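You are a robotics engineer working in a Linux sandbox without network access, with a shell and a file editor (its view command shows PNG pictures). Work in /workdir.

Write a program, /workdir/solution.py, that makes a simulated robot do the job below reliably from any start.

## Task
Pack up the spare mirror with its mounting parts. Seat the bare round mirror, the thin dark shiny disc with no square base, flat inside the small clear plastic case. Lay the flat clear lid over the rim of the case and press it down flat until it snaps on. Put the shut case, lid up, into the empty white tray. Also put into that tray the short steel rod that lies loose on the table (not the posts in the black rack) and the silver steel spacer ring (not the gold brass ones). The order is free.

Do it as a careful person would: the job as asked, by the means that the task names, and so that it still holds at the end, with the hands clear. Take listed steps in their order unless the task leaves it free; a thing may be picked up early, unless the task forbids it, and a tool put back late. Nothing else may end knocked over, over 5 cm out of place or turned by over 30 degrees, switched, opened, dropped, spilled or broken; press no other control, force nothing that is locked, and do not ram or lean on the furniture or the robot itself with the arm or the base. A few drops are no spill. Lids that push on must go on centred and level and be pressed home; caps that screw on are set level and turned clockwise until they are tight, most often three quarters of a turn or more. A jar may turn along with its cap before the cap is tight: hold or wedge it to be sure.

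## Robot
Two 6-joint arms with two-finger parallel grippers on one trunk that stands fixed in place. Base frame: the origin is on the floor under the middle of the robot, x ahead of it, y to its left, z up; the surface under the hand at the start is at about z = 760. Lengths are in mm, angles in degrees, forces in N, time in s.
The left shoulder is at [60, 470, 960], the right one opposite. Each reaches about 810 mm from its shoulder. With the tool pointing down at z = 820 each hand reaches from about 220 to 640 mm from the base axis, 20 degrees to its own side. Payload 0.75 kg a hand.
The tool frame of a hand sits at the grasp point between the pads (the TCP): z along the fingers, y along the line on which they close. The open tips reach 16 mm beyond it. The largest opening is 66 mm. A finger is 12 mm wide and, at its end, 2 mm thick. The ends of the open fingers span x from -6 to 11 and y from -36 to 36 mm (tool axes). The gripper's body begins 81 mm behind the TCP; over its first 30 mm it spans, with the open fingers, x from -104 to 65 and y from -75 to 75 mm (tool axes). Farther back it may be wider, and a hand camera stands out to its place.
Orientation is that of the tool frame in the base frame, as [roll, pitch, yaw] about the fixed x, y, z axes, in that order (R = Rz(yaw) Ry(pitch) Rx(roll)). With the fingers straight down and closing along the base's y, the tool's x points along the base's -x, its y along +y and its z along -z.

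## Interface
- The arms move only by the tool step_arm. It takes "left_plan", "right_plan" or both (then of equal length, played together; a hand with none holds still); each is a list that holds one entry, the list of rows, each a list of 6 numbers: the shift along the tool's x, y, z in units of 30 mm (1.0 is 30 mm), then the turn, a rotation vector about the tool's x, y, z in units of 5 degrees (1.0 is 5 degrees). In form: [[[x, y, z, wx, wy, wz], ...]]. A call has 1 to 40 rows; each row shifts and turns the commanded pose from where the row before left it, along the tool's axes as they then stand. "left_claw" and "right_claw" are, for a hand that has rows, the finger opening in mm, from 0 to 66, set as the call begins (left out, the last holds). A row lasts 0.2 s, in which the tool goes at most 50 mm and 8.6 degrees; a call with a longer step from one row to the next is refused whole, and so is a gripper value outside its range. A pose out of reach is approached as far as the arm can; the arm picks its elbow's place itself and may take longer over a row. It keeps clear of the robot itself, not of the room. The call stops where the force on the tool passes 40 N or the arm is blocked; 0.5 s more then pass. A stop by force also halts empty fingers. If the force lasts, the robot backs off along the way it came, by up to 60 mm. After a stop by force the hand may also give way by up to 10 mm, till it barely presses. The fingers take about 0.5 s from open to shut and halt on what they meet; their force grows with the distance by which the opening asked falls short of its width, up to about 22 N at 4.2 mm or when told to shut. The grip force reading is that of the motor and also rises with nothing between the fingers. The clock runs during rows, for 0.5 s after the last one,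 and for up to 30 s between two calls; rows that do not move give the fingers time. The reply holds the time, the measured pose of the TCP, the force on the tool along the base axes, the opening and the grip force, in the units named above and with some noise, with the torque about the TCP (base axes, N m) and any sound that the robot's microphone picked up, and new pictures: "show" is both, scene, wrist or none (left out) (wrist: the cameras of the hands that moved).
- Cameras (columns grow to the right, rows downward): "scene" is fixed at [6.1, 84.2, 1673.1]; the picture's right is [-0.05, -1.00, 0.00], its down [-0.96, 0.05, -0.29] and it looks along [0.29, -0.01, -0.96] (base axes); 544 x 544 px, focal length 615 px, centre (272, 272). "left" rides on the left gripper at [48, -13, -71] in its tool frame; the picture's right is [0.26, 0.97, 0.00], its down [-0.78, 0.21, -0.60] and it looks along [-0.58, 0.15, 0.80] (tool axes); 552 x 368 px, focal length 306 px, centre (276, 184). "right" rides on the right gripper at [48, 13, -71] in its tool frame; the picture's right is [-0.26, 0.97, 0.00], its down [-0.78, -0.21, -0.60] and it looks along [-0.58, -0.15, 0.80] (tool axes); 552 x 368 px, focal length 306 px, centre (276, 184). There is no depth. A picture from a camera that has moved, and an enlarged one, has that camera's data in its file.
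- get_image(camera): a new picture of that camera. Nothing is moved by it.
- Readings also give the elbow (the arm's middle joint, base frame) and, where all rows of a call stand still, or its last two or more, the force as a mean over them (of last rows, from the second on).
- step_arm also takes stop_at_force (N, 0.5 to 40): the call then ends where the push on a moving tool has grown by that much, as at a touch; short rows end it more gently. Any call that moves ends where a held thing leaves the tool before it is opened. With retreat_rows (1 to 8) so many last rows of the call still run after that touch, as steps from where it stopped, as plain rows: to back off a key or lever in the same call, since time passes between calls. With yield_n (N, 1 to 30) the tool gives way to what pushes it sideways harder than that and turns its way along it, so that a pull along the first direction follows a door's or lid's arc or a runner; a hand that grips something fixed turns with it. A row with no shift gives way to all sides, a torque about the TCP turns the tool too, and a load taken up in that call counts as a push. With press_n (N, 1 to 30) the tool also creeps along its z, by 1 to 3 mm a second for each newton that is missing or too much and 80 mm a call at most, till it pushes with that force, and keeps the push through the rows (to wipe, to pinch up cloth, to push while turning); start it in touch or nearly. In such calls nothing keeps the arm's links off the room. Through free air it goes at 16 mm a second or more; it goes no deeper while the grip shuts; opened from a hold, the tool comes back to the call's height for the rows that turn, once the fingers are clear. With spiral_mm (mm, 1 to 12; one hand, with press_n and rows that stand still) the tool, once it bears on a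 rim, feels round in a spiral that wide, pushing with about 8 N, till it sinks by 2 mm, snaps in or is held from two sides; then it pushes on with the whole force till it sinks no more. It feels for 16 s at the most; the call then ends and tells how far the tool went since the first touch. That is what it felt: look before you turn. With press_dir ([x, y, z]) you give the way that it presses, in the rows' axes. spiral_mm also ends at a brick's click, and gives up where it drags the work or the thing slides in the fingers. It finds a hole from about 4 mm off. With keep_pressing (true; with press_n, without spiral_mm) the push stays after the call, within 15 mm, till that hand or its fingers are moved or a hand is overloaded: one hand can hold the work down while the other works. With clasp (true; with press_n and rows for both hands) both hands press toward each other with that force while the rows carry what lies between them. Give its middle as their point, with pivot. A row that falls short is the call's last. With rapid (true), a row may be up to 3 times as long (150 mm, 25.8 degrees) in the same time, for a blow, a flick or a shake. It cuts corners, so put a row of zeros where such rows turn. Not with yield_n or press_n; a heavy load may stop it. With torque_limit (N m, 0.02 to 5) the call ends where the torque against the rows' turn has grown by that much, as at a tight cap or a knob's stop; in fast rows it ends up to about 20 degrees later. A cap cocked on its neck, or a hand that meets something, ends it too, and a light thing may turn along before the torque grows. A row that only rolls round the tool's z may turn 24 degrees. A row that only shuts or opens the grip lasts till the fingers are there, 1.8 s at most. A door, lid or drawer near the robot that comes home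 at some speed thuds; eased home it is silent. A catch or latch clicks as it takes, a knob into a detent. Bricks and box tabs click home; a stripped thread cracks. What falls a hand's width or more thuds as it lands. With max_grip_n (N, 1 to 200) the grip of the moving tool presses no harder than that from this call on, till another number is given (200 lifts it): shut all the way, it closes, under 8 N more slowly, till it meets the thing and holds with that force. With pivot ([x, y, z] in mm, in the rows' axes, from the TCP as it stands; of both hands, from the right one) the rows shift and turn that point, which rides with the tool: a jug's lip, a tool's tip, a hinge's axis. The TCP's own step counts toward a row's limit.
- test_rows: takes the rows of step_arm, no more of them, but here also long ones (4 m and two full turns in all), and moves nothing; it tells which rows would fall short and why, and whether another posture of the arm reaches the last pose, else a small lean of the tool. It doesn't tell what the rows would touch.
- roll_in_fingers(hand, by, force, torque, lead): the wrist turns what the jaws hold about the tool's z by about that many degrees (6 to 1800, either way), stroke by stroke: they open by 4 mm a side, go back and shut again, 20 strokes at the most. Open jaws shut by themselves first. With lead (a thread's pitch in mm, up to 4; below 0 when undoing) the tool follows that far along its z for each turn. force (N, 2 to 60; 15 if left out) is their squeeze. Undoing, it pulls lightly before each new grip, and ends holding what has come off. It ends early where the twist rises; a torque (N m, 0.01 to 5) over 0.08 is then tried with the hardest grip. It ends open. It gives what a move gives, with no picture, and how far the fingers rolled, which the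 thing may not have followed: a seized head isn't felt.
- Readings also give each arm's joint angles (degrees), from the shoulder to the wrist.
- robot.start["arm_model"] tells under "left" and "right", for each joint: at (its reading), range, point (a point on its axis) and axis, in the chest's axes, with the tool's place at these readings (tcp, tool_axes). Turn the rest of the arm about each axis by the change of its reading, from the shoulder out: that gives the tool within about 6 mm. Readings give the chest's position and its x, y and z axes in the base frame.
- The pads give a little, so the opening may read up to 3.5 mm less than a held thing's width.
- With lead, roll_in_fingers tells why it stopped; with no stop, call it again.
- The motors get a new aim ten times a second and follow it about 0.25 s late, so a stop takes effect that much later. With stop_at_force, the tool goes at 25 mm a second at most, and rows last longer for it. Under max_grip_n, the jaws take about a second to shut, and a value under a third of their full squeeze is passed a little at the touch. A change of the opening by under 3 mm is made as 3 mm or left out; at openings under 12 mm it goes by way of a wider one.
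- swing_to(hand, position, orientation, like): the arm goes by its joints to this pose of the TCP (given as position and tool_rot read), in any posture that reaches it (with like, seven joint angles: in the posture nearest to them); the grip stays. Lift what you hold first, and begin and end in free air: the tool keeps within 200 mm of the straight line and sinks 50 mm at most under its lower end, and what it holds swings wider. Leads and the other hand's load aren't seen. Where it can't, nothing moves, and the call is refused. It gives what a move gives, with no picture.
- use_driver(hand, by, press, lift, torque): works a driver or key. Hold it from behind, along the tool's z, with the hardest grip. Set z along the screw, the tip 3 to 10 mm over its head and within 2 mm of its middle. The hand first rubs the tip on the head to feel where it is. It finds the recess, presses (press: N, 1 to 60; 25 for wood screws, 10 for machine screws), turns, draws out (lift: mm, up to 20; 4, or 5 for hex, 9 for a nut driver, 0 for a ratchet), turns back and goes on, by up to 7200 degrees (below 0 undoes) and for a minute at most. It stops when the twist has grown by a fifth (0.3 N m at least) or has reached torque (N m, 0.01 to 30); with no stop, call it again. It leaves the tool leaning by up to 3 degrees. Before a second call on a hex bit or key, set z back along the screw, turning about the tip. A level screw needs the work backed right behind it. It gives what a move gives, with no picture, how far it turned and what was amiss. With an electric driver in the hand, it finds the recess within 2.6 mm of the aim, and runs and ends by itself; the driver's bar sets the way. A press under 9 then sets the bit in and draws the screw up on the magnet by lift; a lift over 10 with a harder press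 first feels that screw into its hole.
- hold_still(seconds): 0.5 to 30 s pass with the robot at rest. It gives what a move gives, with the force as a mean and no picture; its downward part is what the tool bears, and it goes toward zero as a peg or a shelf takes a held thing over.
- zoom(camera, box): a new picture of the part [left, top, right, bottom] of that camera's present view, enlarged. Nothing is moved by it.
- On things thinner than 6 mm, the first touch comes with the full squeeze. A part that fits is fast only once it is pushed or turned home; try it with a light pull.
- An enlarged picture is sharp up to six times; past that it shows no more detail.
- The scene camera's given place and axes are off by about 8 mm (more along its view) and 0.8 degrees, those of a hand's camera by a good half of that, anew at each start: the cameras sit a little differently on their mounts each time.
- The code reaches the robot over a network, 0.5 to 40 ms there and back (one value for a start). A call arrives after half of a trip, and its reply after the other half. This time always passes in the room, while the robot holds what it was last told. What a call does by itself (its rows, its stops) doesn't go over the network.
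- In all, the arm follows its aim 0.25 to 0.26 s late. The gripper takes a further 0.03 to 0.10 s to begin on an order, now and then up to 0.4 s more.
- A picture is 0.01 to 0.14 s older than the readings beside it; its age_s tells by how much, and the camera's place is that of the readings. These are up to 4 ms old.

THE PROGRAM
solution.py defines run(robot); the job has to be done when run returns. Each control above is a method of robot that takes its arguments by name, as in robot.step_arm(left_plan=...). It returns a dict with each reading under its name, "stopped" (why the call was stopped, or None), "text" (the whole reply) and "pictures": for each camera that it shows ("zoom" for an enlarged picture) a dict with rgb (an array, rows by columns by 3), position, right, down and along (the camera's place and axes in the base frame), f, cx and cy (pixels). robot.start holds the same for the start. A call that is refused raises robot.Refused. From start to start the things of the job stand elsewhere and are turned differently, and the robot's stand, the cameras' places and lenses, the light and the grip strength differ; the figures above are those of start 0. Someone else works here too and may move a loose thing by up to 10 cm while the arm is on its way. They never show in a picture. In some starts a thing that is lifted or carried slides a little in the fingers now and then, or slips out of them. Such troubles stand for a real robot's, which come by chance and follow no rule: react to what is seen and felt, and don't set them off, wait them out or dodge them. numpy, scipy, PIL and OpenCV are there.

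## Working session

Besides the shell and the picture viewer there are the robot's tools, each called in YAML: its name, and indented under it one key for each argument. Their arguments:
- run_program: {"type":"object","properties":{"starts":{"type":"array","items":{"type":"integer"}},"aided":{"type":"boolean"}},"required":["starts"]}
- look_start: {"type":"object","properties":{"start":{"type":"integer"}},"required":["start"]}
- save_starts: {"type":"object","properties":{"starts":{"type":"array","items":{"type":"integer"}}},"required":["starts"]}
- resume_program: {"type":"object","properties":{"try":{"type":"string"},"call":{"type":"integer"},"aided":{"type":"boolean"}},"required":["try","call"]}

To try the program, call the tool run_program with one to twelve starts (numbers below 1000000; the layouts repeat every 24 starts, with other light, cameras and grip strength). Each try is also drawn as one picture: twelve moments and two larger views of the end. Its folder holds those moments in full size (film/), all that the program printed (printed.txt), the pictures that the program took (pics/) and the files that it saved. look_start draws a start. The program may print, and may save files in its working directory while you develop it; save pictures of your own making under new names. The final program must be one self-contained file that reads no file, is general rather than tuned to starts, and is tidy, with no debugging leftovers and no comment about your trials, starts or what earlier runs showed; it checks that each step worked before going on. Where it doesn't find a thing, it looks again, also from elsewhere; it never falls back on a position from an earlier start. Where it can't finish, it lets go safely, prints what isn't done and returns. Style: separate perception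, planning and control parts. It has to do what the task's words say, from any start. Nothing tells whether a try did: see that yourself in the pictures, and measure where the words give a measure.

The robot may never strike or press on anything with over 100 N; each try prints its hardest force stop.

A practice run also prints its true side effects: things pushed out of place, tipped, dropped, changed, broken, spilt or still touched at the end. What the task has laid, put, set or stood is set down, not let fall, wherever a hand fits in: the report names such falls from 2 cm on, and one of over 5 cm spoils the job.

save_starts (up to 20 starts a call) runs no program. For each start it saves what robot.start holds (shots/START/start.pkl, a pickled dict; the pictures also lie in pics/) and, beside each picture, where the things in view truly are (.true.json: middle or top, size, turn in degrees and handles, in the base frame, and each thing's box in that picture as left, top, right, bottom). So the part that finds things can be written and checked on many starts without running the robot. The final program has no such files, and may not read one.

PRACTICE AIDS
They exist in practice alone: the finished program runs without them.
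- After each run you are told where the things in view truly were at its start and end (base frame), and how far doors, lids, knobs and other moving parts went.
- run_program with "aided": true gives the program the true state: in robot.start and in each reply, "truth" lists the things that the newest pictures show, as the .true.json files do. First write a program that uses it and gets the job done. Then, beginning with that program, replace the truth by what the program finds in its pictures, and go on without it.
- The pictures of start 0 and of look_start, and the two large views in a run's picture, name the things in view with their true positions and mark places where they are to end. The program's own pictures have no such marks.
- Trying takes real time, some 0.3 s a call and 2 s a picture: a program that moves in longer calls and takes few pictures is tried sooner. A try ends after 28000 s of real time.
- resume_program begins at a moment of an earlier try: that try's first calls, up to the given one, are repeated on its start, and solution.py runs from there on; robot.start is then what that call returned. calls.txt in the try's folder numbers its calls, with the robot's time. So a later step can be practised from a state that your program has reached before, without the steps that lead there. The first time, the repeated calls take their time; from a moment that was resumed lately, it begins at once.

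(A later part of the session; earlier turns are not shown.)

View /workdir/v/a.png

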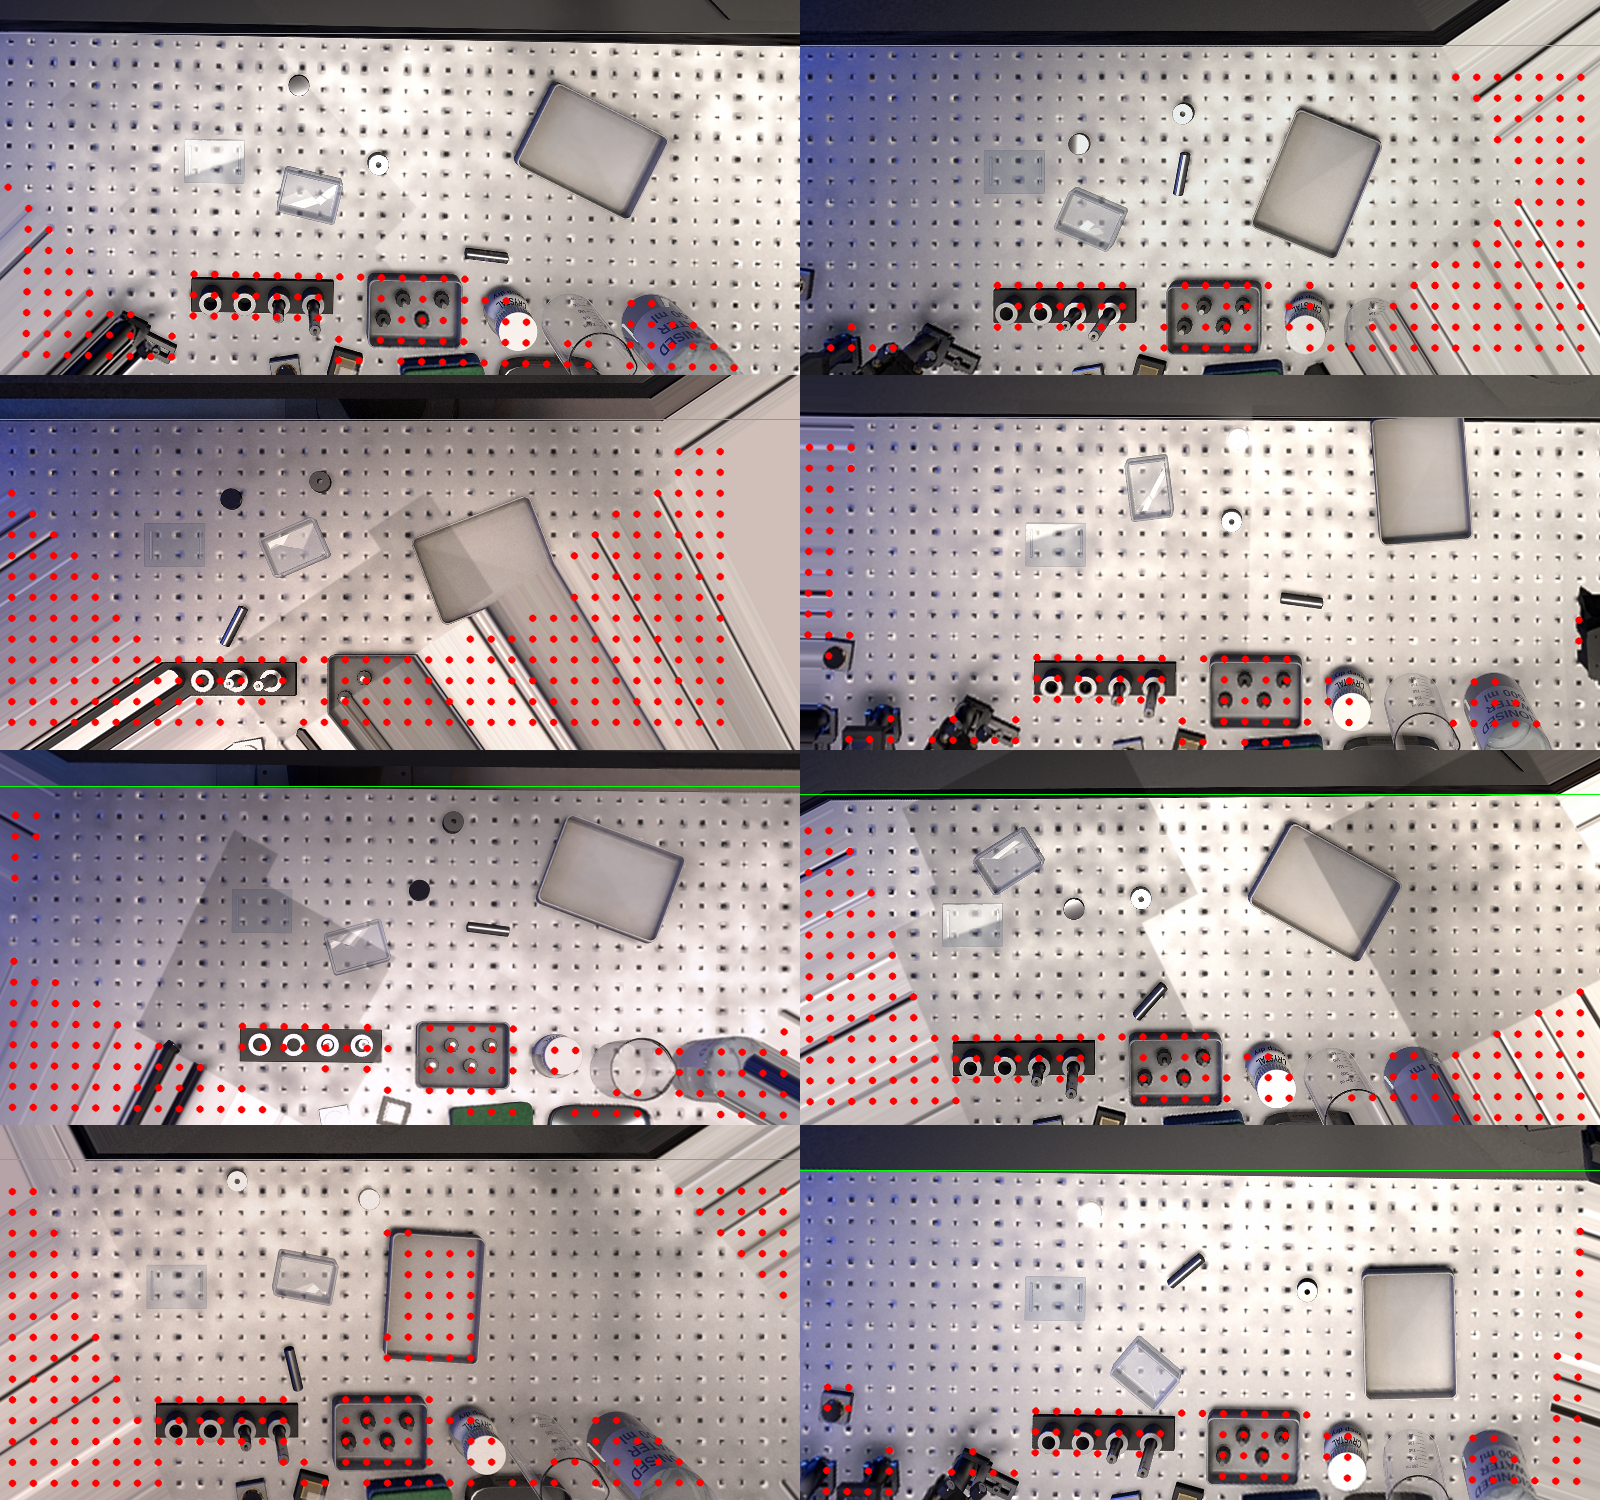

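```bash
cd /workdir; ls; wc -l src/*.py; cat src/p0_head.py src/p1_view.py src/p2_board.py
```

```text
__pycache__
exp
pics
runs
shots
solution.py
src
start0
tools
v
   78 src/p0_head.py
  132 src/p1_view.py
  137 src/p2_board.py
   90 src/p3_edges.py
  323 src/p4_things.py
  174 src/p5_hand.py
  132 src/p7_arm.py
 1066 total
"""Pack the spare mirror in its case and put case, rod and spacer ring into the tray.

Lengths are in mm and angles in radians unless a name or comment says otherwise.
"""
import itertools
from dataclasses import dataclass, replace

import cv2
import numpy as np
from scipy import ndimage
from scipy.spatial import cKDTree
from scipy.spatial.transform import Rotation

TABLE = 760.0
HOLE_PITCH = 25.0
TILE = 290.0  # stretch of table in one enlargement
DEG = np.pi / 180


# --------------------------------------------------------------------------------------
# Geometry
# --------------------------------------------------------------------------------------

def rot(vector):
    return Rotation.from_rotvec(vector).as_matrix()


def rotvec(matrix):
    return Rotation.from_matrix(matrix).as_rotvec()


def rot_z(angle):
    c, s = np.cos(angle), np.sin(angle)
    return np.array([[c, -s, 0], [s, c, 0], [0, 0, 1.0]])


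def pose(rotation, position):
    out = np.eye(4)
    out[:3, :3], out[:3, 3] = rotation, position
    return out


def inverse(p):
    return pose(p[:3, :3].T, -p[:3, :3].T @ p[:3, 3])


def apply(p, points):
    return np.asarray(points, float) @ p[:3, :3].T + p[:3, 3]


def nudged(p, twist):
    """The pose shifted by twist[:3] and turned in place by twist[3:], both in outer axes."""
    return pose(rot(twist[3:]) @ p[:3, :3], p[:3, 3] + twist[:3])


def twist_between(a, b):
    return np.r_[b[:3, 3] - a[:3, 3], rotvec(b[:3, :3] @ a[:3, :3].T)]


def heading(p):
    return np.arctan2(p[..., 1, 0], p[..., 0, 0])


def raised(p, height):
    return nudged(p, np.array([0, 0, height, 0, 0, 0.0]))


def wrap(angle, period=2 * np.pi):
    return (angle + period / 2) % period - period / 2


def at_height(xy, z):
    xy = np.asarray(xy, float)
    return np.concatenate([xy, np.full(xy.shape[:-1] + (1,), float(z))], -1)


class Trouble(Exception):
    """A step did not work out as planned."""


# --------------------------------------------------------------------------------------
# Perception: pictures and the hole grid of the table
# --------------------------------------------------------------------------------------

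class View:
    """A picture with its camera. `pose` has the picture's right, down and along as axes."""

    def __init__(self, picture):
        axes = np.column_stack([picture["right"], picture["down"], picture["along"]])
        self.pose = pose(Rotation.from_matrix(axes).as_matrix(), picture["position"])
        self.f = float(picture["f"])
        self.centre = np.array([picture["cx"], picture["cy"]]) - 0.5
        self.rgb = np.asarray(picture["rgb"], np.float32)
        self.tone = np.log(self.rgb + 25)
        self.valid = np.ones(self.rgb.shape[:2], np.uint8)

    @property
    def eye(self):
        return self.pose[:3, 3]

    def project(self, points, camera=None):
        local = apply(inverse(self.pose if camera is None else camera), points)
        return self.centre + self.f * local[..., :2] / np.maximum(local[..., 2:], 1.0)

    def on_plane(self, pixels, z, camera=None):
        camera = self.pose if camera is None else camera
        rays = at_height((np.asarray(pixels, float) - self.centre) / self.f, 1) @ camera[:3, :3].T
        return camera[:2, 3] + rays[..., :2] * (z - camera[2, 3]) / np.minimum(rays[..., 2:], -1e-3)

    def pixels_per_mm(self, point):
        return self.f / np.maximum((np.asarray(point) - self.eye) @ self.pose[:3, 2], 1.0)

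    def shows(self, pixels, margin=2):
        rows, cols = self.valid.shape
        u, v = np.rint(pixels[..., 0]).astype(int), np.rint(pixels[..., 1]).astype(int)
        inside = (u >= margin) & (v >= margin) & (u < cols - margin) & (v < rows - margin)
        return inside & (self.valid[np.clip(v, 0, rows - 1), np.clip(u, 0, cols - 1)] > 0)

    def flatten(self, grid, z):
        """The picture as seen from straight above on the level z, and where it is valid."""
        pixels = self.project(at_height(grid.points(), z)).astype(np.float32)
        image = cv2.remap(self.rgb, pixels, None, cv2.INTER_LINEAR, borderMode=cv2.BORDER_REPLICATE)
        return image, self.shows(pixels)


class Grid:
    """A raster over the table: rows run along x, columns along y."""

    def __init__(self, low, high, step):
        self.low, self.step = np.array(low, float), step
        self.shape = tuple(np.ceil((np.array(high) - self.low) / step).astype(int))

    def points(self):
        return self.place(np.moveaxis(np.indices(self.shape), 0, -1))

    def place(self, index):
        return self.low + self.step * np.asarray(index, float)

    def index(self, xy):
        return (np.asarray(xy, float) - self.low) / self.step


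def blur(image, sigma):
    return cv2.GaussianBlur(image, (0, 0), sigma)


def disc(radius):
    size = 2 * int(round(radius)) + 1
    return cv2.getStructuringElement(cv2.MORPH_ELLIPSE, (size, size))


def find_holes(view, grid):
    """Pixels and looks (small patches) of the tapped holes that a view shows on the grid."""
    image, valid = view.flatten(grid, TABLE)
    grey = blur(np.log(image[..., :2].mean(2) + 8), 0.7 / grid.step)
    bright = cv2.morphologyEx(grey, cv2.MORPH_CLOSE, disc(7 / grid.step))
    depth = bright - grey
    smooth = blur(depth, 1.5 / grid.step)
    reach = int(round(6 / grid.step))
    usable = cv2.erode(valid.astype(np.uint8), disc(reach + 1), borderValue=0) > 0
    peaks = (smooth == cv2.dilate(smooth, disc(9 / grid.step))) & (smooth > 0.18)
    offsets = np.moveaxis(np.indices((2 * reach + 1,) * 2), 0, -1) - reach
    places = []
    for i, j in np.argwhere(peaks & usable & (bright > np.log(40))):
        patch = depth[i - reach:i + reach + 1, j - reach:j + reach + 1]
        weight = np.maximum(patch - 0.55 * smooth[i, j], 0)
        middle = np.tensordot(weight, offsets, 2) / weight.sum()
        area = np.count_nonzero(weight) * grid.step ** 2
        if area < 85 and np.abs(middle).max() * grid.step < 2:
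            places.append(grid.place(middle + (i, j)))
    places = np.reshape(places, (-1, 2))
    around = Grid((-4.5, -4.5), (4.6, 4.6), 1.5).points().reshape(-1, 2)
    looks = ndimage.map_coordinates(depth, grid.index(places[:, None] + around).T, order=1).T
    return view.project(at_height(places, TABLE)), looks / (looks.mean(1, keepdims=True) + 0.15)


def photograph(robot, places, camera=None):
    """A scene view that is pieced together from enlargements over these places of the table."""
    whole = robot.get_image(camera="scene")["pictures"]["scene"]
    view = View(whole)
    view.pose = view.pose if camera is None else camera
    rows, cols = view.valid.shape
    points = at_height(places, TABLE + 10)
    side = int(min(rows, cols, TILE * np.median(view.pixels_per_mm(points))))
    scale = cols / side
    rgb = cv2.resize(view.rgb, None, fx=scale, fy=scale, interpolation=cv2.INTER_CUBIC)
    centre = scale * np.array([whole["cx"], whole["cy"]])
    pixels = view.project(points)
    pixels = pixels[view.shows(pixels, 4)]
    corners = np.stack(np.meshgrid(np.linspace(0, cols - side, 40), np.linspace(0, rows - side, 40)),
                       -1).reshape(-1, 2).astype(int)
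    while len(pixels):
        spare = side / 2 - 2 - np.abs(pixels - corners[:, None] - side / 2).max(2)
        outermost = np.linalg.norm(pixels - pixels.mean(0), axis=1).argmax()
        gain = ((spare >= 0) * (1 + 0.01 * np.sqrt(np.abs(spare)))).sum(1)
        best = (gain * (spare[:, outermost] >= 0)).argmax()
        left, top = (int(x) for x in corners[best])
        tile = robot.zoom(camera="scene", box=[left, top, left + side, top + side])["pictures"]["zoom"]
        ratio = scale * whole["f"] / tile["f"]
        shift = centre - 0.5 - ratio * (np.array([tile["cx"], tile["cy"]]) - 0.5)
        matrix, size = np.column_stack([ratio * np.eye(2), shift]), rgb.shape[1::-1]
        inner = np.pad(np.ones(np.subtract(tile["rgb"].shape[:2], 10), np.float32), 5)
        share = blur(cv2.warpAffine(inner, matrix, size), 1.5)[..., None]
        rgb += share * (cv2.warpAffine(np.float32(tile["rgb"]), matrix, size, flags=cv2.INTER_CUBIC,
                                       borderMode=cv2.BORDER_REPLICATE) - rgb)
        pixels = pixels[(spare[best] < 0) & (np.arange(len(pixels)) != outermost)]
    sharp = View({**whole, "rgb": np.clip(rgb, 0, 255), "f": scale * whole["f"],
                  "cx": centre[0], "cy": centre[1]})
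    sharp.pose = view.pose
    return sharp


def gauss_newton(residuals, start, steps, rounds=3):
    """Least squares with numeric derivatives. Returns the solution and its covariance."""
    x = np.array(start, float)
    for _ in range(rounds):
        r = residuals(x)
        jac = np.column_stack([(residuals(x + d) - r) / d.sum() for d in np.diag(steps)])
        cov = np.linalg.inv(jac.T @ jac)
        x -= cov @ (jac.T @ r)
    return x, cov


TWIST_STEPS = np.r_[[1e-2] * 3, [1e-4] * 3]


class Board:
    """The table's hole grid, mapped by the scene camera; it locates the hand cameras."""

    def __init__(self, views, grid):
        """Maps the holes, and corrects the given views, which all share one camera."""
        found = [find_holes(view, grid) for view in views]
        seen = np.vstack([view.on_plane(pixels, TABLE) for view, (pixels, _) in zip(views, found)])
        looks = np.vstack([look for _, look in found])
        if len(seen) < 40:
            raise Trouble("the scene camera does not show the table's holes")
        links = seen[cKDTree(seen).query_pairs(1.1 * HOLE_PITCH, output_type="ndarray")]
        links = (links[:, 0] - links[:, 1]) @ [1, 1j]
        turn = np.angle((links[np.abs(links) > 0.9 * HOLE_PITCH] ** 4).sum()) / 4
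        self.axes, self.origin = HOLE_PITCH * rot_z(turn)[:2, :2], np.zeros(2)
        self.holes, self.no_look = {}, np.full(looks.shape[1], np.nan)
        middle = np.median(seen, 0)
        self.origin = self._phase(seen[np.linalg.norm(seen - middle, axis=1) < 90])
        first, pixels = views[0], views[0].project(at_height(seen, TABLE))
        camera, good, _ = self._fit(first, pixels, first.pose, middle, (90, 160, 260, 700, 700))
        drift = (first.on_plane(pixels[good], TABLE, camera) - seen[good]).mean(0)
        shift = 0.3 * drift + 0.7 * (camera[:2, 3] - first.eye[:2])
        self.origin = self.origin - shift
        self.scene_pose = nudged(camera, np.r_[-shift, 0, 0, 0, 0])
        places = first.on_plane(pixels[good], TABLE, self.scene_pose)
        for view in views:
            view.pose = self.scene_pose
        groups = {}
        for node, place, look in zip(self._nodes(places), places, looks[good]):
            groups.setdefault(tuple(node), []).append([*place, *look])
        self.holes = {node: np.mean(group, 0) for node, group in groups.items()}

    def _lattice(self, places):
        return (places - self.origin) @ self.axes / HOLE_PITCH ** 2

    def _nodes(self, places):
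        return np.rint(self._lattice(places)).astype(int)

    def _phase(self, places):
        """The common offset of these places from the grid."""
        turns = np.exp(2j * np.pi * self._lattice(places)).sum(0)
        return self.axes @ (np.angle(turns) / (2 * np.pi))

    def _mapped(self, places):
        """Place and look of the hole nearest to each place; the look is NaN if unmapped."""
        return np.array([self.holes[node] if node in self.holes
                         else np.r_[self.origin + self.axes @ node, self.no_look]
                         for node in map(tuple, self._nodes(places))])

    def _fit(self, view, pixels, camera, seed, radii):
        """Fits the camera to the holes, growing outward from the seed."""
        start, good, spread = camera, np.zeros(len(pixels), bool), np.full(6, np.inf)
        prior = np.r_[[8.0] * 3, [4 * DEG] * 3]
        twist = np.zeros(6)
        for k, radius in enumerate(radii):
            places = view.on_plane(pixels, TABLE, camera)
            mapped = self._mapped(places)
            miss = np.linalg.norm(places - mapped[:, :2], axis=1)
            last = k >= len(radii) - 2
            good = (np.linalg.norm(places - seed, axis=1) < radius) & (miss < (3 if last else 6))
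            if good.sum() < 3:
                break
            slant = np.linalg.norm(at_height(places, TABLE) - camera[:3, 3], axis=1)
            sigma = np.hypot(np.where(np.isnan(mapped[:, 2]), 0.9, 0.25),
                             0.3 * slant ** 2 / (view.f * (camera[2, 3] - TABLE)))
            sigma = np.hypot(sigma, miss * (0.6 if last else 0.3))[good, None]

            def residuals(x):
                seen = view.on_plane(pixels[good], TABLE, nudged(start, x))
                return np.r_[((seen - mapped[good, :2]) / sigma).ravel(), x / prior]

            twist, cov = gauss_newton(residuals, twist, TWIST_STEPS, 2)
            camera, spread = nudged(start, twist), np.sqrt(np.diag(cov))
        return camera, good, spread

    def locate(self, view, doubt):
        """Corrects a hand view's pose, whose place is good to about `doubt`. True on success."""
        ahead = view.pose[:2, 2] / np.linalg.norm(view.pose[:2, 2])
        height = view.eye[2] - TABLE
        middle, half = view.eye[:2] + 0.9 * height * ahead, 60 + 1.1 * height
        pixels, looks = find_holes(view, Grid(middle - half, middle + half, 0.75))
        if len(pixels) < 8:
            return False
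        seen = view.on_plane(pixels, TABLE)
        fits = []
        for forward, side in ((0.4, 0), (0.9, 0), (0.3, -0.5), (0.3, 0.5)):
            spot = view.eye[:2] + height * (forward * ahead + side * ahead[::-1] * (-1, 1))
            near = seen[np.argsort(np.linalg.norm(seen - spot, axis=1))[:9]]
            camera = nudged(view.pose, np.r_[-self._phase(near), 0, 0, 0, 0])
            fits.append(self._fit(view, pixels, camera, near.mean(0), (50, 80, 120, 200, 400)))
            if fits[-1][1].mean() > 0.75:
                break
        camera, good, _ = max(fits, key=lambda fit: fit[1].sum())
        if good.sum() < max(8, 0.4 * len(good)):
            return False
        camera = self._right_cell(view, pixels[good], looks[good], camera, doubt)
        camera, good, spread = self._fit(view, pixels, camera, middle, (400, 400, 400))
        twist = twist_between(view.pose, camera)
        view.info = (len(good), int(good.sum()), spread, np.median(np.linalg.norm(view.on_plane(pixels[good], TABLE, camera) - self._mapped(view.on_plane(pixels[good], TABLE, camera))[:, :2], axis=1)), pixels, good)  # DEV
        if (good.sum() < 8 or spread[3:].max() > 0.6 * DEG or np.linalg.norm(twist[3:]) > 12 * DEG
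                or np.linalg.norm(twist[:3]) > 4 * doubt):
            return False
        view.pose = camera
        return True

    def _right_cell(self, view, pixels, looks, camera, doubt):
        """Of the poses that differ by whole pitches, the one whose holes look as mapped."""
        places = view.on_plane(pixels, TABLE, camera)
        best, best_score = camera, -np.inf
        for cell in itertools.product((-2, -1, 0, 1, 2), repeat=2):
            shift = self.axes @ cell
            mapped = self._mapped(places + shift)[:, 2:]
            known = ~np.isnan(mapped[:, 0])
            score = -0.5 * np.sum((camera[:2, 3] + shift - view.eye[:2]) ** 2) / doubt ** 2
            if known.sum() >= 8:
                a, b = (x[known] - x[known].mean(0) for x in (mapped, looks))
                likeness = np.corrcoef(a.ravel(), b.ravel())[0, 1]
                score += min(known.sum(), 40) * max(likeness, 0) ** 2
                view.like = sorted(getattr(view, "like", []) + [round(float(likeness), 2)])[-3:]  # DEV
            if score > best_score:
                best, best_score = nudged(camera, np.r_[shift, 0, 0, 0, 0]), score
        return best
```

```bash
cd /workdir; cat src/p3_edges.py src/p4_things.py
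```

```text
# --------------------------------------------------------------------------------------
# Perception: fitting wire models to edges
# --------------------------------------------------------------------------------------
# A wire is an array of short 3D strokes, shaped (n, 2, 3), along the edges of a thing.

def strokes(corners, spacing):
    """A wire along a polyline."""
    corners = np.asarray(corners, float)
    along = np.r_[0, np.cumsum(np.linalg.norm(np.diff(corners, axis=0), axis=1))]
    count = max(1, int(round(along[-1] / spacing)))
    at = (np.arange(count)[:, None] + [0.4, 0.6]) * along[-1] / count
    return np.stack([np.interp(at, along, corners[:, k]) for k in range(3)], -1)


def edge_profiles(view, wire, reach):
    """Crisp-edge strength across each stroke, with the strokes' pixels and normals."""
    ends = view.project(wire)
    middle, tangent = ends.mean(1), ends[:, 1] - ends[:, 0]
    tangent /= np.linalg.norm(tangent, axis=1, keepdims=True) + 1e-9
    normal = tangent[:, ::-1] * (1, -1)
    offsets = np.arange(-reach - 4, reach + 4.1, 0.5)
    pixels = middle[:, None] + offsets[:, None] * normal[:, None]
    tone = np.mean([cv2.remap(view.tone, (pixels + k * tangent[:, None]).astype(np.float32), None,
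                              cv2.INTER_LINEAR, borderMode=cv2.BORDER_REPLICATE)
                    for k in (-2, -1, 0, 1, 2)], 0)
    fine, coarse = (ndimage.gaussian_filter1d(tone, s, axis=1, order=1) for s in (1.2, 4.0))
    strength = np.linalg.norm(fine, axis=2) - np.linalg.norm(coarse, axis=2)
    shown = view.shows(pixels)
    return middle, normal, offsets, np.maximum(2 * strength, 0) * shown, shown[:, len(offsets) // 2]


def fit_wire(view, wire_of, doubt, slack):
    """Moves a wire model onto the edges, which lie within about `slack` mm of it.

    `wire_of(values)` builds the wire; the values start at zero and may be off by `doubt`.
    """
    values = np.zeros(len(doubt))
    for widths in ((1.0, 0.8, 0.6, 0.45), (0.35, 0.25, 0.15, 0.0, 0.0)):
        base, wire = values, wire_of(values)
        span = min(slack * float(view.pixels_per_mm(wire.mean((0, 1)))), 20)
        middle, normal, offsets, strength, shown = edge_profiles(
            view, wire, np.ceil(2 * span * widths[0]))
        jac = np.column_stack([
            ((view.project(wire_of(base + d)).mean(1) - middle) * normal).sum(1) / d.sum()
            for d in np.diag(doubt * 1e-3)])[shown]
        peaks = strength >= ndimage.maximum_filter1d(strength, 3, axis=1)
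        power = (ndimage.maximum_filter1d(peaks, 3, axis=1) * strength ** 2
                 / (0.2 * ndimage.maximum_filter1d(strength, 5, axis=1) ** 1.5 + 0.015 ** 2))[shown]
        for width in widths:
            sigma = max(width * span, 0.9)
            pull = power * np.exp(-0.5 * ((offsets - (jac @ (values - base))[:, None]) / sigma) ** 2)
            total = pull.sum(1) + 1e-9
            weight = total / (total + 0.7) / sigma ** 2
            values = base + np.linalg.solve(
                np.diag(doubt ** -2) + jac.T @ (jac * weight[:, None]),
                jac.T @ (weight * (pull @ offsets) / total) - base / doubt ** 2)
    return values


def wire_support(view, wire, contrast):
    """The share of the visible wire that lies on edges of this contrast, and the visible share."""
    _, _, offsets, strength, shown = edge_profiles(view, wire, 1)
    hits = np.minimum(strength[shown][:, np.abs(offsets) <= 1].max(1) / contrast, 1)
    return hits.sum() / max(len(hits), 12), shown.mean()


def box_wire(length, width, z, corner, spacing=2.0):
    """The four straight sides of a rounded rectangle, running anticlockwise."""
    a, b = length / 2, width / 2
    c, d = a - corner, b - corner
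    sides = (((a, -d), (a, d)), ((c, b), (-c, b)), ((-a, d), (-a, -d)), ((-c, -b), (c, -b)))
    return np.concatenate([strokes(at_height(side, z), spacing) for side in sides])


def circle_wire(radius, z, count=40):
    angles = (np.arange(count)[:, None] + [0.4, 0.6]) * 2 * np.pi / count
    return at_height(radius * np.stack([np.cos(angles), np.sin(angles)], -1), z)


def sideways(wire, eye):
    """Unit vectors across each stroke as the eye sees it; outward on an anticlockwise wire."""
    across = np.cross(wire[:, 1] - wire[:, 0], eye - wire[:, 0])
    return (across / np.linalg.norm(across, axis=1, keepdims=True))[:, None]


def faces(wire, eye):
    """Where the upright wall under an anticlockwise wire faces the eye."""
    return sideways(wire, eye)[:, 0, 2] < 0


# --------------------------------------------------------------------------------------
# Perception: the things of the job
# --------------------------------------------------------------------------------------

@dataclass(frozen=True)
class Kind:
    """Shape of a thing. Its frame has the origin under its middle and x along its length."""
    name: str
    length: float
    width: float
    height: float
    contrast: float  # how strong its edges are at least
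    round: bool = False


MIRROR = Kind("mirror", 25.4, 25.4, 6.0, 0.06, round=True)
SPACER = Kind("spacer ring", 25.0, 25.0, 11.0, 0.08, round=True)
ROD = Kind("rod", 50.0, 12.7, 12.7, 0.2)
LID = Kind("lid", 72.0, 52.0, 6.5, 0.035)
CASE = Kind("case", 70.0, 50.0, 22.0, 0.05)
TRAY = Kind("tray", 150.0, 110.0, 18.0, 0.04)
KINDS = (TRAY, CASE, LID, ROD, SPACER, MIRROR)
FLOOR = {TRAY: 1.5, CASE: 4.0}  # height of a container's floor
SPACER_BORE = 6.6
RIB_HEIGHT = 4.0  # the lid's plate stands on two ribs, which go into the case
WALL = {CASE: 3.0, TRAY: 2.0}
TAPER = {CASE: 0.3, TRAY: 3.0}  # how far the foot stands back from the rim


def wire_of(kind, eye):
    """The edges of a thing as an eye sees them, both in the thing's frame."""
    if kind.round:
        top = circle_wire(kind.width / 2, kind.height - 0.4)
        foot = (top * (1, 1, 0) + (0, 0, 0.4))[faces(top, eye)]
        parts = [top, foot]
        if kind is SPACER:
            parts.append(circle_wire(SPACER_BORE / 2, kind.height, 12))
    elif kind is ROD:
        radius, half = kind.width / 2, kind.length / 2
        axis = strokes([[1 - half, 0, radius], [half - 1, 0, radius]], 2.0)
        parts = [axis + side * radius * sideways(axis, eye) for side in (-1, 1)]
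        for side in (-1, 1):
            end = circle_wire(radius - 0.3, 0, 24)[..., [2, 0, 1]] + (side * half, 0, radius)
            outward = np.abs(sideways(end, eye)[:, 0, 0]) > 0.6
            lit = ((end[:, 0] - (side * half, 0, radius)) * (eye - end[:, 0])).sum(1) > 0
            parts.append(end[outward & (lit != (side * eye[0] > half))])
    elif kind is LID:
        top = box_wire(kind.length, kind.width, kind.height - 0.2, 2)
        parts = [top - faces(top, eye)[:, None, None] * (0, 0, kind.height - 0.2 - RIB_HEIGHT)]
    else:
        wall, corner = WALL[kind], 0.07 * kind.length
        rim = box_wire(kind.length - wall, kind.width - wall, kind.height - 0.7, corner,
                       kind.length / 35)
        foot = box_wire(kind.length - wall, kind.width - wall, 1.0, corner, kind.length / 35)
        foot = foot + (wall / 2 - TAPER[kind]) * sideways(foot, np.array([0, 0, 1e6]))
        across = 1.1 * sideways(rim, eye)
        parts = [np.where(faces(foot, eye)[:, None, None], foot, rim + across), rim - across]
    return np.concatenate(parts)


def top_outline(kind):
    """The level outline by which a thing is searched for."""
    if kind.round:
        return circle_wire(kind.width / 2, kind.height, 36)
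    if kind is ROD:
        return box_wire(kind.length, kind.width, kind.height / 2, 2, 3.0)
    inset = WALL.get(kind, 0)
    return box_wire(kind.length - inset, kind.width - inset, kind.height - inset / 2,
                    0.05 * kind.length, kind.length / 14)


@dataclass(frozen=True, eq=False)
class Thing:
    kind: Kind
    pose: np.ndarray
    support: float = 1.0  # share of its visible edges that were seen
    shown: float = 1.0  # share of its edges that were in view

    @property
    def xy(self):
        return self.pose[:2, 3]

    @property
    def foot(self):
        return self.pose[2, 3]

    @property
    def yaw(self):
        return heading(self.pose)

    def wire(self, view):
        return wire_of(self.kind, apply(inverse(self.pose), view.eye))

    def hull(self, view, margin=0.0):
        """The pixels of its outline, widened by this many mm."""
        kind = self.kind
        if kind.round:
            ring = circle_wire(kind.width / 2 + margin, 0, 24).mean(1)
        else:
            ring = box_wire(kind.length + 2 * margin, kind.width + 2 * margin, 0, 0.5).mean(1)
        pixels = view.project(apply(self.pose, np.vstack([ring, ring + (0, 0, kind.height)])))
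        return cv2.convexHull(pixels.astype(np.float32))[:, 0]

    def distance(self, xy):
        """How far places lie outside its footprint; negative inside."""
        local = np.abs((np.asarray(xy) - self.xy) @ rot_z(self.yaw)[:2, :2])
        if self.kind.round:
            return np.linalg.norm(local, axis=-1) - self.kind.width / 2
        over = local - (self.kind.length / 2, self.kind.width / 2)
        return np.linalg.norm(np.maximum(over, 0), axis=-1) + np.minimum(over.max(-1), 0)


def lying(kind, xy, yaw, foot=TABLE):
    return Thing(kind, pose(rot_z(yaw), [xy[0], xy[1], foot]))


def footprint(kind, step=4.0):
    """Points all over the underside of a thing, in its frame."""
    xs, ys = (np.linspace(-size / 2, size / 2, int(size / step) + 2) for size in (kind.length, kind.width))
    points = at_height(np.stack(np.meshgrid(xs, ys), -1).reshape(-1, 2), 0)
    if kind.round:
        points /= np.maximum(np.linalg.norm(points, axis=1, keepdims=True) / (kind.width / 2), 1)
    return points


FLAT = (2.0, 2.0, 0.05, 1e-4, 1e-4, 3 * DEG)  # doubt of a thing that lies on a known level


def refine(thing, view, doubt=FLAT, slacks=(2.5, 1.0)):
    """The thing, moved onto its edges in the view. `doubt` is along and about its own axes."""
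    doubt = np.array(doubt)
    if thing.kind.round:
        doubt[5] = 1e-4
    for slack in slacks:
        wire, start = thing.wire(view), thing.pose

        def placed(values):
            return start @ pose(rot(values[3:]), values[:3])

        end = placed(fit_wire(view, lambda values: apply(placed(values), wire), doubt, slack))
        thing = Thing(thing.kind, end, *wire_support(view, apply(end, wire), thing.kind.contrast))
    return thing


class EdgeMap:
    """Crisp edges of a view by direction, on one level, for searching outlines.

    The table's texture is soft, so crisp edges stand out even where a clear part is faint.
    """
    DIRECTIONS = 18

    def __init__(self, view, low, high, level):
        self.view, self.level, self.grid = view, level, Grid(low, high, 1.0)
        rows, cols = self.grid.shape
        fine_grid = Grid(self.grid.low - 0.25, self.grid.low - 0.3 + (rows, cols), 0.5)
        image, valid = view.flatten(fine_grid, level)
        tone = np.log(image + 25)
        slopes = [[cv2.Sobel(blur(tone, sigma), cv2.CV_32F, dx, 1 - dx, ksize=1) / 2
                   for dx in (0, 1)] for sigma in (0.6, 2.0)]
        strengths = []
        for angle in np.arange(self.DIRECTIONS) * np.pi / self.DIRECTIONS:
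            c, s = float(np.cos(angle)), float(np.sin(angle))
            line = np.zeros((9, 9), np.float32)
            for t in range(-4, 5):
                line[4 + round(-s * t), 4 + round(c * t)] += 1 / 9
            fine, coarse = (cv2.filter2D(cv2.addWeighted(a, c, b, s, 0), -1, line) for a, b in slopes)
            ones = np.ones((1, 3), np.float32)
            crisp = (np.sqrt(cv2.transform(fine * fine, ones))
                     - 1.3 * np.sqrt(cv2.transform(coarse * coarse, ones)))
            strengths.append(np.maximum(crisp, 0) * valid)
        floor = 0.008 + 1.5 * blur(np.mean(strengths, 0), 5)
        self.edges = []
        for strength in strengths:
            share = cv2.dilate(strength ** 2 / (strength ** 2 + floor ** 2), np.ones((3, 3)))
            self.edges.append(cv2.resize(share, (cols, rows), interpolation=cv2.INTER_AREA))
        self.valid = cv2.resize(np.float32(valid), (cols, rows), interpolation=cv2.INTER_AREA)

    def search(self, kind, foot=TABLE, yaws=None, count=6):
        """The best few places for the outline of this kind."""
        outline, eye = top_outline(kind), self.view.eye
        top = foot + outline[0, 0, 2]
        scale = (eye[2] - self.level) / (eye[2] - top)
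        if kind.round:
            yaws = [0.0]
        elif yaws is None:
            yaws = np.arange(0, np.pi, 3.0 / kind.length)
        pad = int(kind.length * scale)
        rows, cols = self.grid.shape
        layers = [np.pad(edge + 0.35 * (1 - self.valid), pad, constant_values=0.2)
                  for edge in self.edges]
        best, best_yaw = np.zeros((rows, cols), np.float32), np.zeros((rows, cols), np.float32)
        for yaw in yaws:
            turned = scale * outline[..., :2] @ rot_z(yaw)[:2, :2].T
            normals = np.angle((turned[:, 1] - turned[:, 0]) @ [1, 1j]) + np.pi / 2
            total = np.zeros((rows, cols), np.float32)
            for (i, j), k in zip(np.rint(turned.mean(1)).astype(int) + pad,
                                 np.rint(normals * self.DIRECTIONS / np.pi).astype(int)):
                total += layers[k % self.DIRECTIONS][i:i + rows, j:j + cols]
            best_yaw[total > best] = yaw
            best = np.maximum(best, total)
        found = []
        for _ in range(count):
            i, j = np.unravel_index(best.argmax(), best.shape)
            xy = eye[:2] + (self.grid.place((i, j)) - eye[:2]) / scale
            found.append(replace(lying(kind, xy, best_yaw[i, j], foot),
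                                 support=best[i, j] / len(outline)))
            cv2.circle(best, (int(j), int(i)), 4, 0, -1)
        return found


def colours_at(view, pixels):
    pixels = np.reshape(pixels, (-1, 2))
    pixels = np.rint(pixels[view.shows(pixels)]).astype(int)
    return view.rgb[pixels[:, 1], pixels[:, 0]]


def colours_around(thing, view, margins):
    rings = [thing.hull(view, margin) for margin in margins]
    rings = [at_height(np.vstack([ring, ring[:1]]), 0) for ring in rings]
    return colours_at(view, np.vstack([strokes(ring, 2.0)[:, 0, :2] for ring in rings]))


def bore_contrast(thing, view):
    """How clearly the middle of a round thing's top differs from the rest, all the way round."""
    def tones(radii):
        rings = [apply(thing.pose, circle_wire(r, thing.kind.height, 16).mean(1)) for r in radii]
        pixels = view.project(np.array(rings)).astype(np.float32)
        return cv2.remap(view.tone, pixels, None, cv2.INTER_LINEAR, borderMode=cv2.BORDER_REPLICATE).mean(2)

    face = np.median(tones((5.0, 6.0, 7.0)), 0)
    return float(np.percentile(np.abs(tones((1.2, 2.2)) - face).max(0), 30))


def looks_right(thing, view):
    """Rules out look-alikes: parts on a base or in a rack, brass rings, a ring for a mirror."""
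    if thing.kind in (TRAY, CASE, LID):
        return True
    close, wide = colours_around(thing, view, (2.5, 4, 6)), colours_around(thing, view, (15, 25, 35))
    own = colours_at(view, view.project(apply(thing.pose, footprint(thing.kind) * 0.8
                                              + (0, 0, thing.kind.height))))
    if min(len(close), len(wide), len(own)) < 10:
        return False
    table = np.percentile(wide, 70, axis=0) + 10

    def golden(colours):
        relative = (colours + 10) / table
        return relative[:, 2] < 0.68 * relative[:, :2].mean(1)

    if np.mean(golden(close) | (close.mean(1) < 0.4 * table.mean())) > 0.4:
        return False
    if thing.kind is ROD:
        return golden(own).mean() < 0.5
    if thing.kind is SPACER:
        return golden(own).mean() < 0.5 and bore_contrast(thing, view) > 0.1
    as_ring = refine(Thing(SPACER, thing.pose), view)
    return max(bore_contrast(thing, view), bore_contrast(as_ring, view)) < 0.1


def level_for(kind, xy, others):
    """The height on which a thing rests here."""
    level = TABLE
    for other in others:
        if other.kind in FLOOR and other.kind.width > kind.width and other.distance(xy) < -4:
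            level = max(level, other.foot + FLOOR[other.kind])
    return level


def fits_among(thing, others):
    """False if the thing would take up the place of another."""
    for other in others:
        if other.kind in (TRAY, CASE, LID) and other.kind.width > thing.kind.width + 5:
            continue
        if other.distance(thing.xy) < 0.3 * thing.kind.width and thing.kind.width < other.kind.width + 5:
            return False
    return True


def find(kind, edges, others, least=0.85, yaws=None, near=None, count=6):
    """The best match for this kind in the edge map, or None."""
    matches = []
    for guess in edges.search(kind, TABLE if near is None else near.foot, yaws, count):
        if not fits_among(guess, others):
            continue
        guess = replace(guess, pose=lying(kind, guess.xy, guess.yaw, level_for(kind, guess.xy, others)).pose)
        thing = refine(guess, edges.view)
        enough = thing.shown > (0.5 if near is None else 0.2)
        if thing.support > least and enough and looks_right(thing, edges.view):
            matches.append((thing.support + 0.5 * guess.support, thing))
    return max(matches, key=lambda match: match[0])[1] if matches else None


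def find_again(thing, view, others):
    """The thing in a hand view: where it was, else anywhere around there, else None."""
    kind = thing.kind
    same = refine(thing, view)
    least = 0.62 if kind in (MIRROR, TRAY) else 0.82
    if (same.support > least + 0.1 and same.shown > 0.2 and np.linalg.norm(same.xy - thing.xy) < 4
            and looks_right(same, view)):
        return same
    for reach, yaws, least in ((12, thing.yaw + DEG * np.arange(-8, 9, 2), least), (120, None, 0.88)):
        half = reach + 0.6 * kind.length
        edges = EdgeMap(view, thing.xy - half, thing.xy + half, thing.foot + kind.height)
        found = find(kind, edges, others, least, yaws, thing if yaws is not None else None, 10)
        if found is not None and np.linalg.norm(found.xy - thing.xy) < 1.5 * reach:
            return found
    return None


def find_clutter(board, things, grid):
    """Holes of the table that something other than these things hides."""
    nodes = np.array(list(board.holes))
    low = nodes.min(0) - 3
    hidden = np.ones(nodes.max(0) - low + 4, bool)
    hidden[tuple((nodes - low).T)] = False
    places = board.origin + (np.moveaxis(np.indices(hidden.shape), 0, -1) + low) @ board.axes.T
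    front = np.percentile([hole[0] for hole in board.holes.values()], 2)
    inside = np.all((grid.index(places) > 12) & (grid.index(places) < np.subtract(grid.shape, 12)), -1)
    hidden &= inside & (places[..., 0] > front + HOLE_PITCH / 2)
    for thing in things:
        hidden &= thing.distance(places) > 10 + 0.6 * thing.kind.height
    return places[hidden & (ndimage.uniform_filter(hidden * 9.0, 3) > 2.5)], front - HOLE_PITCH / 2
```

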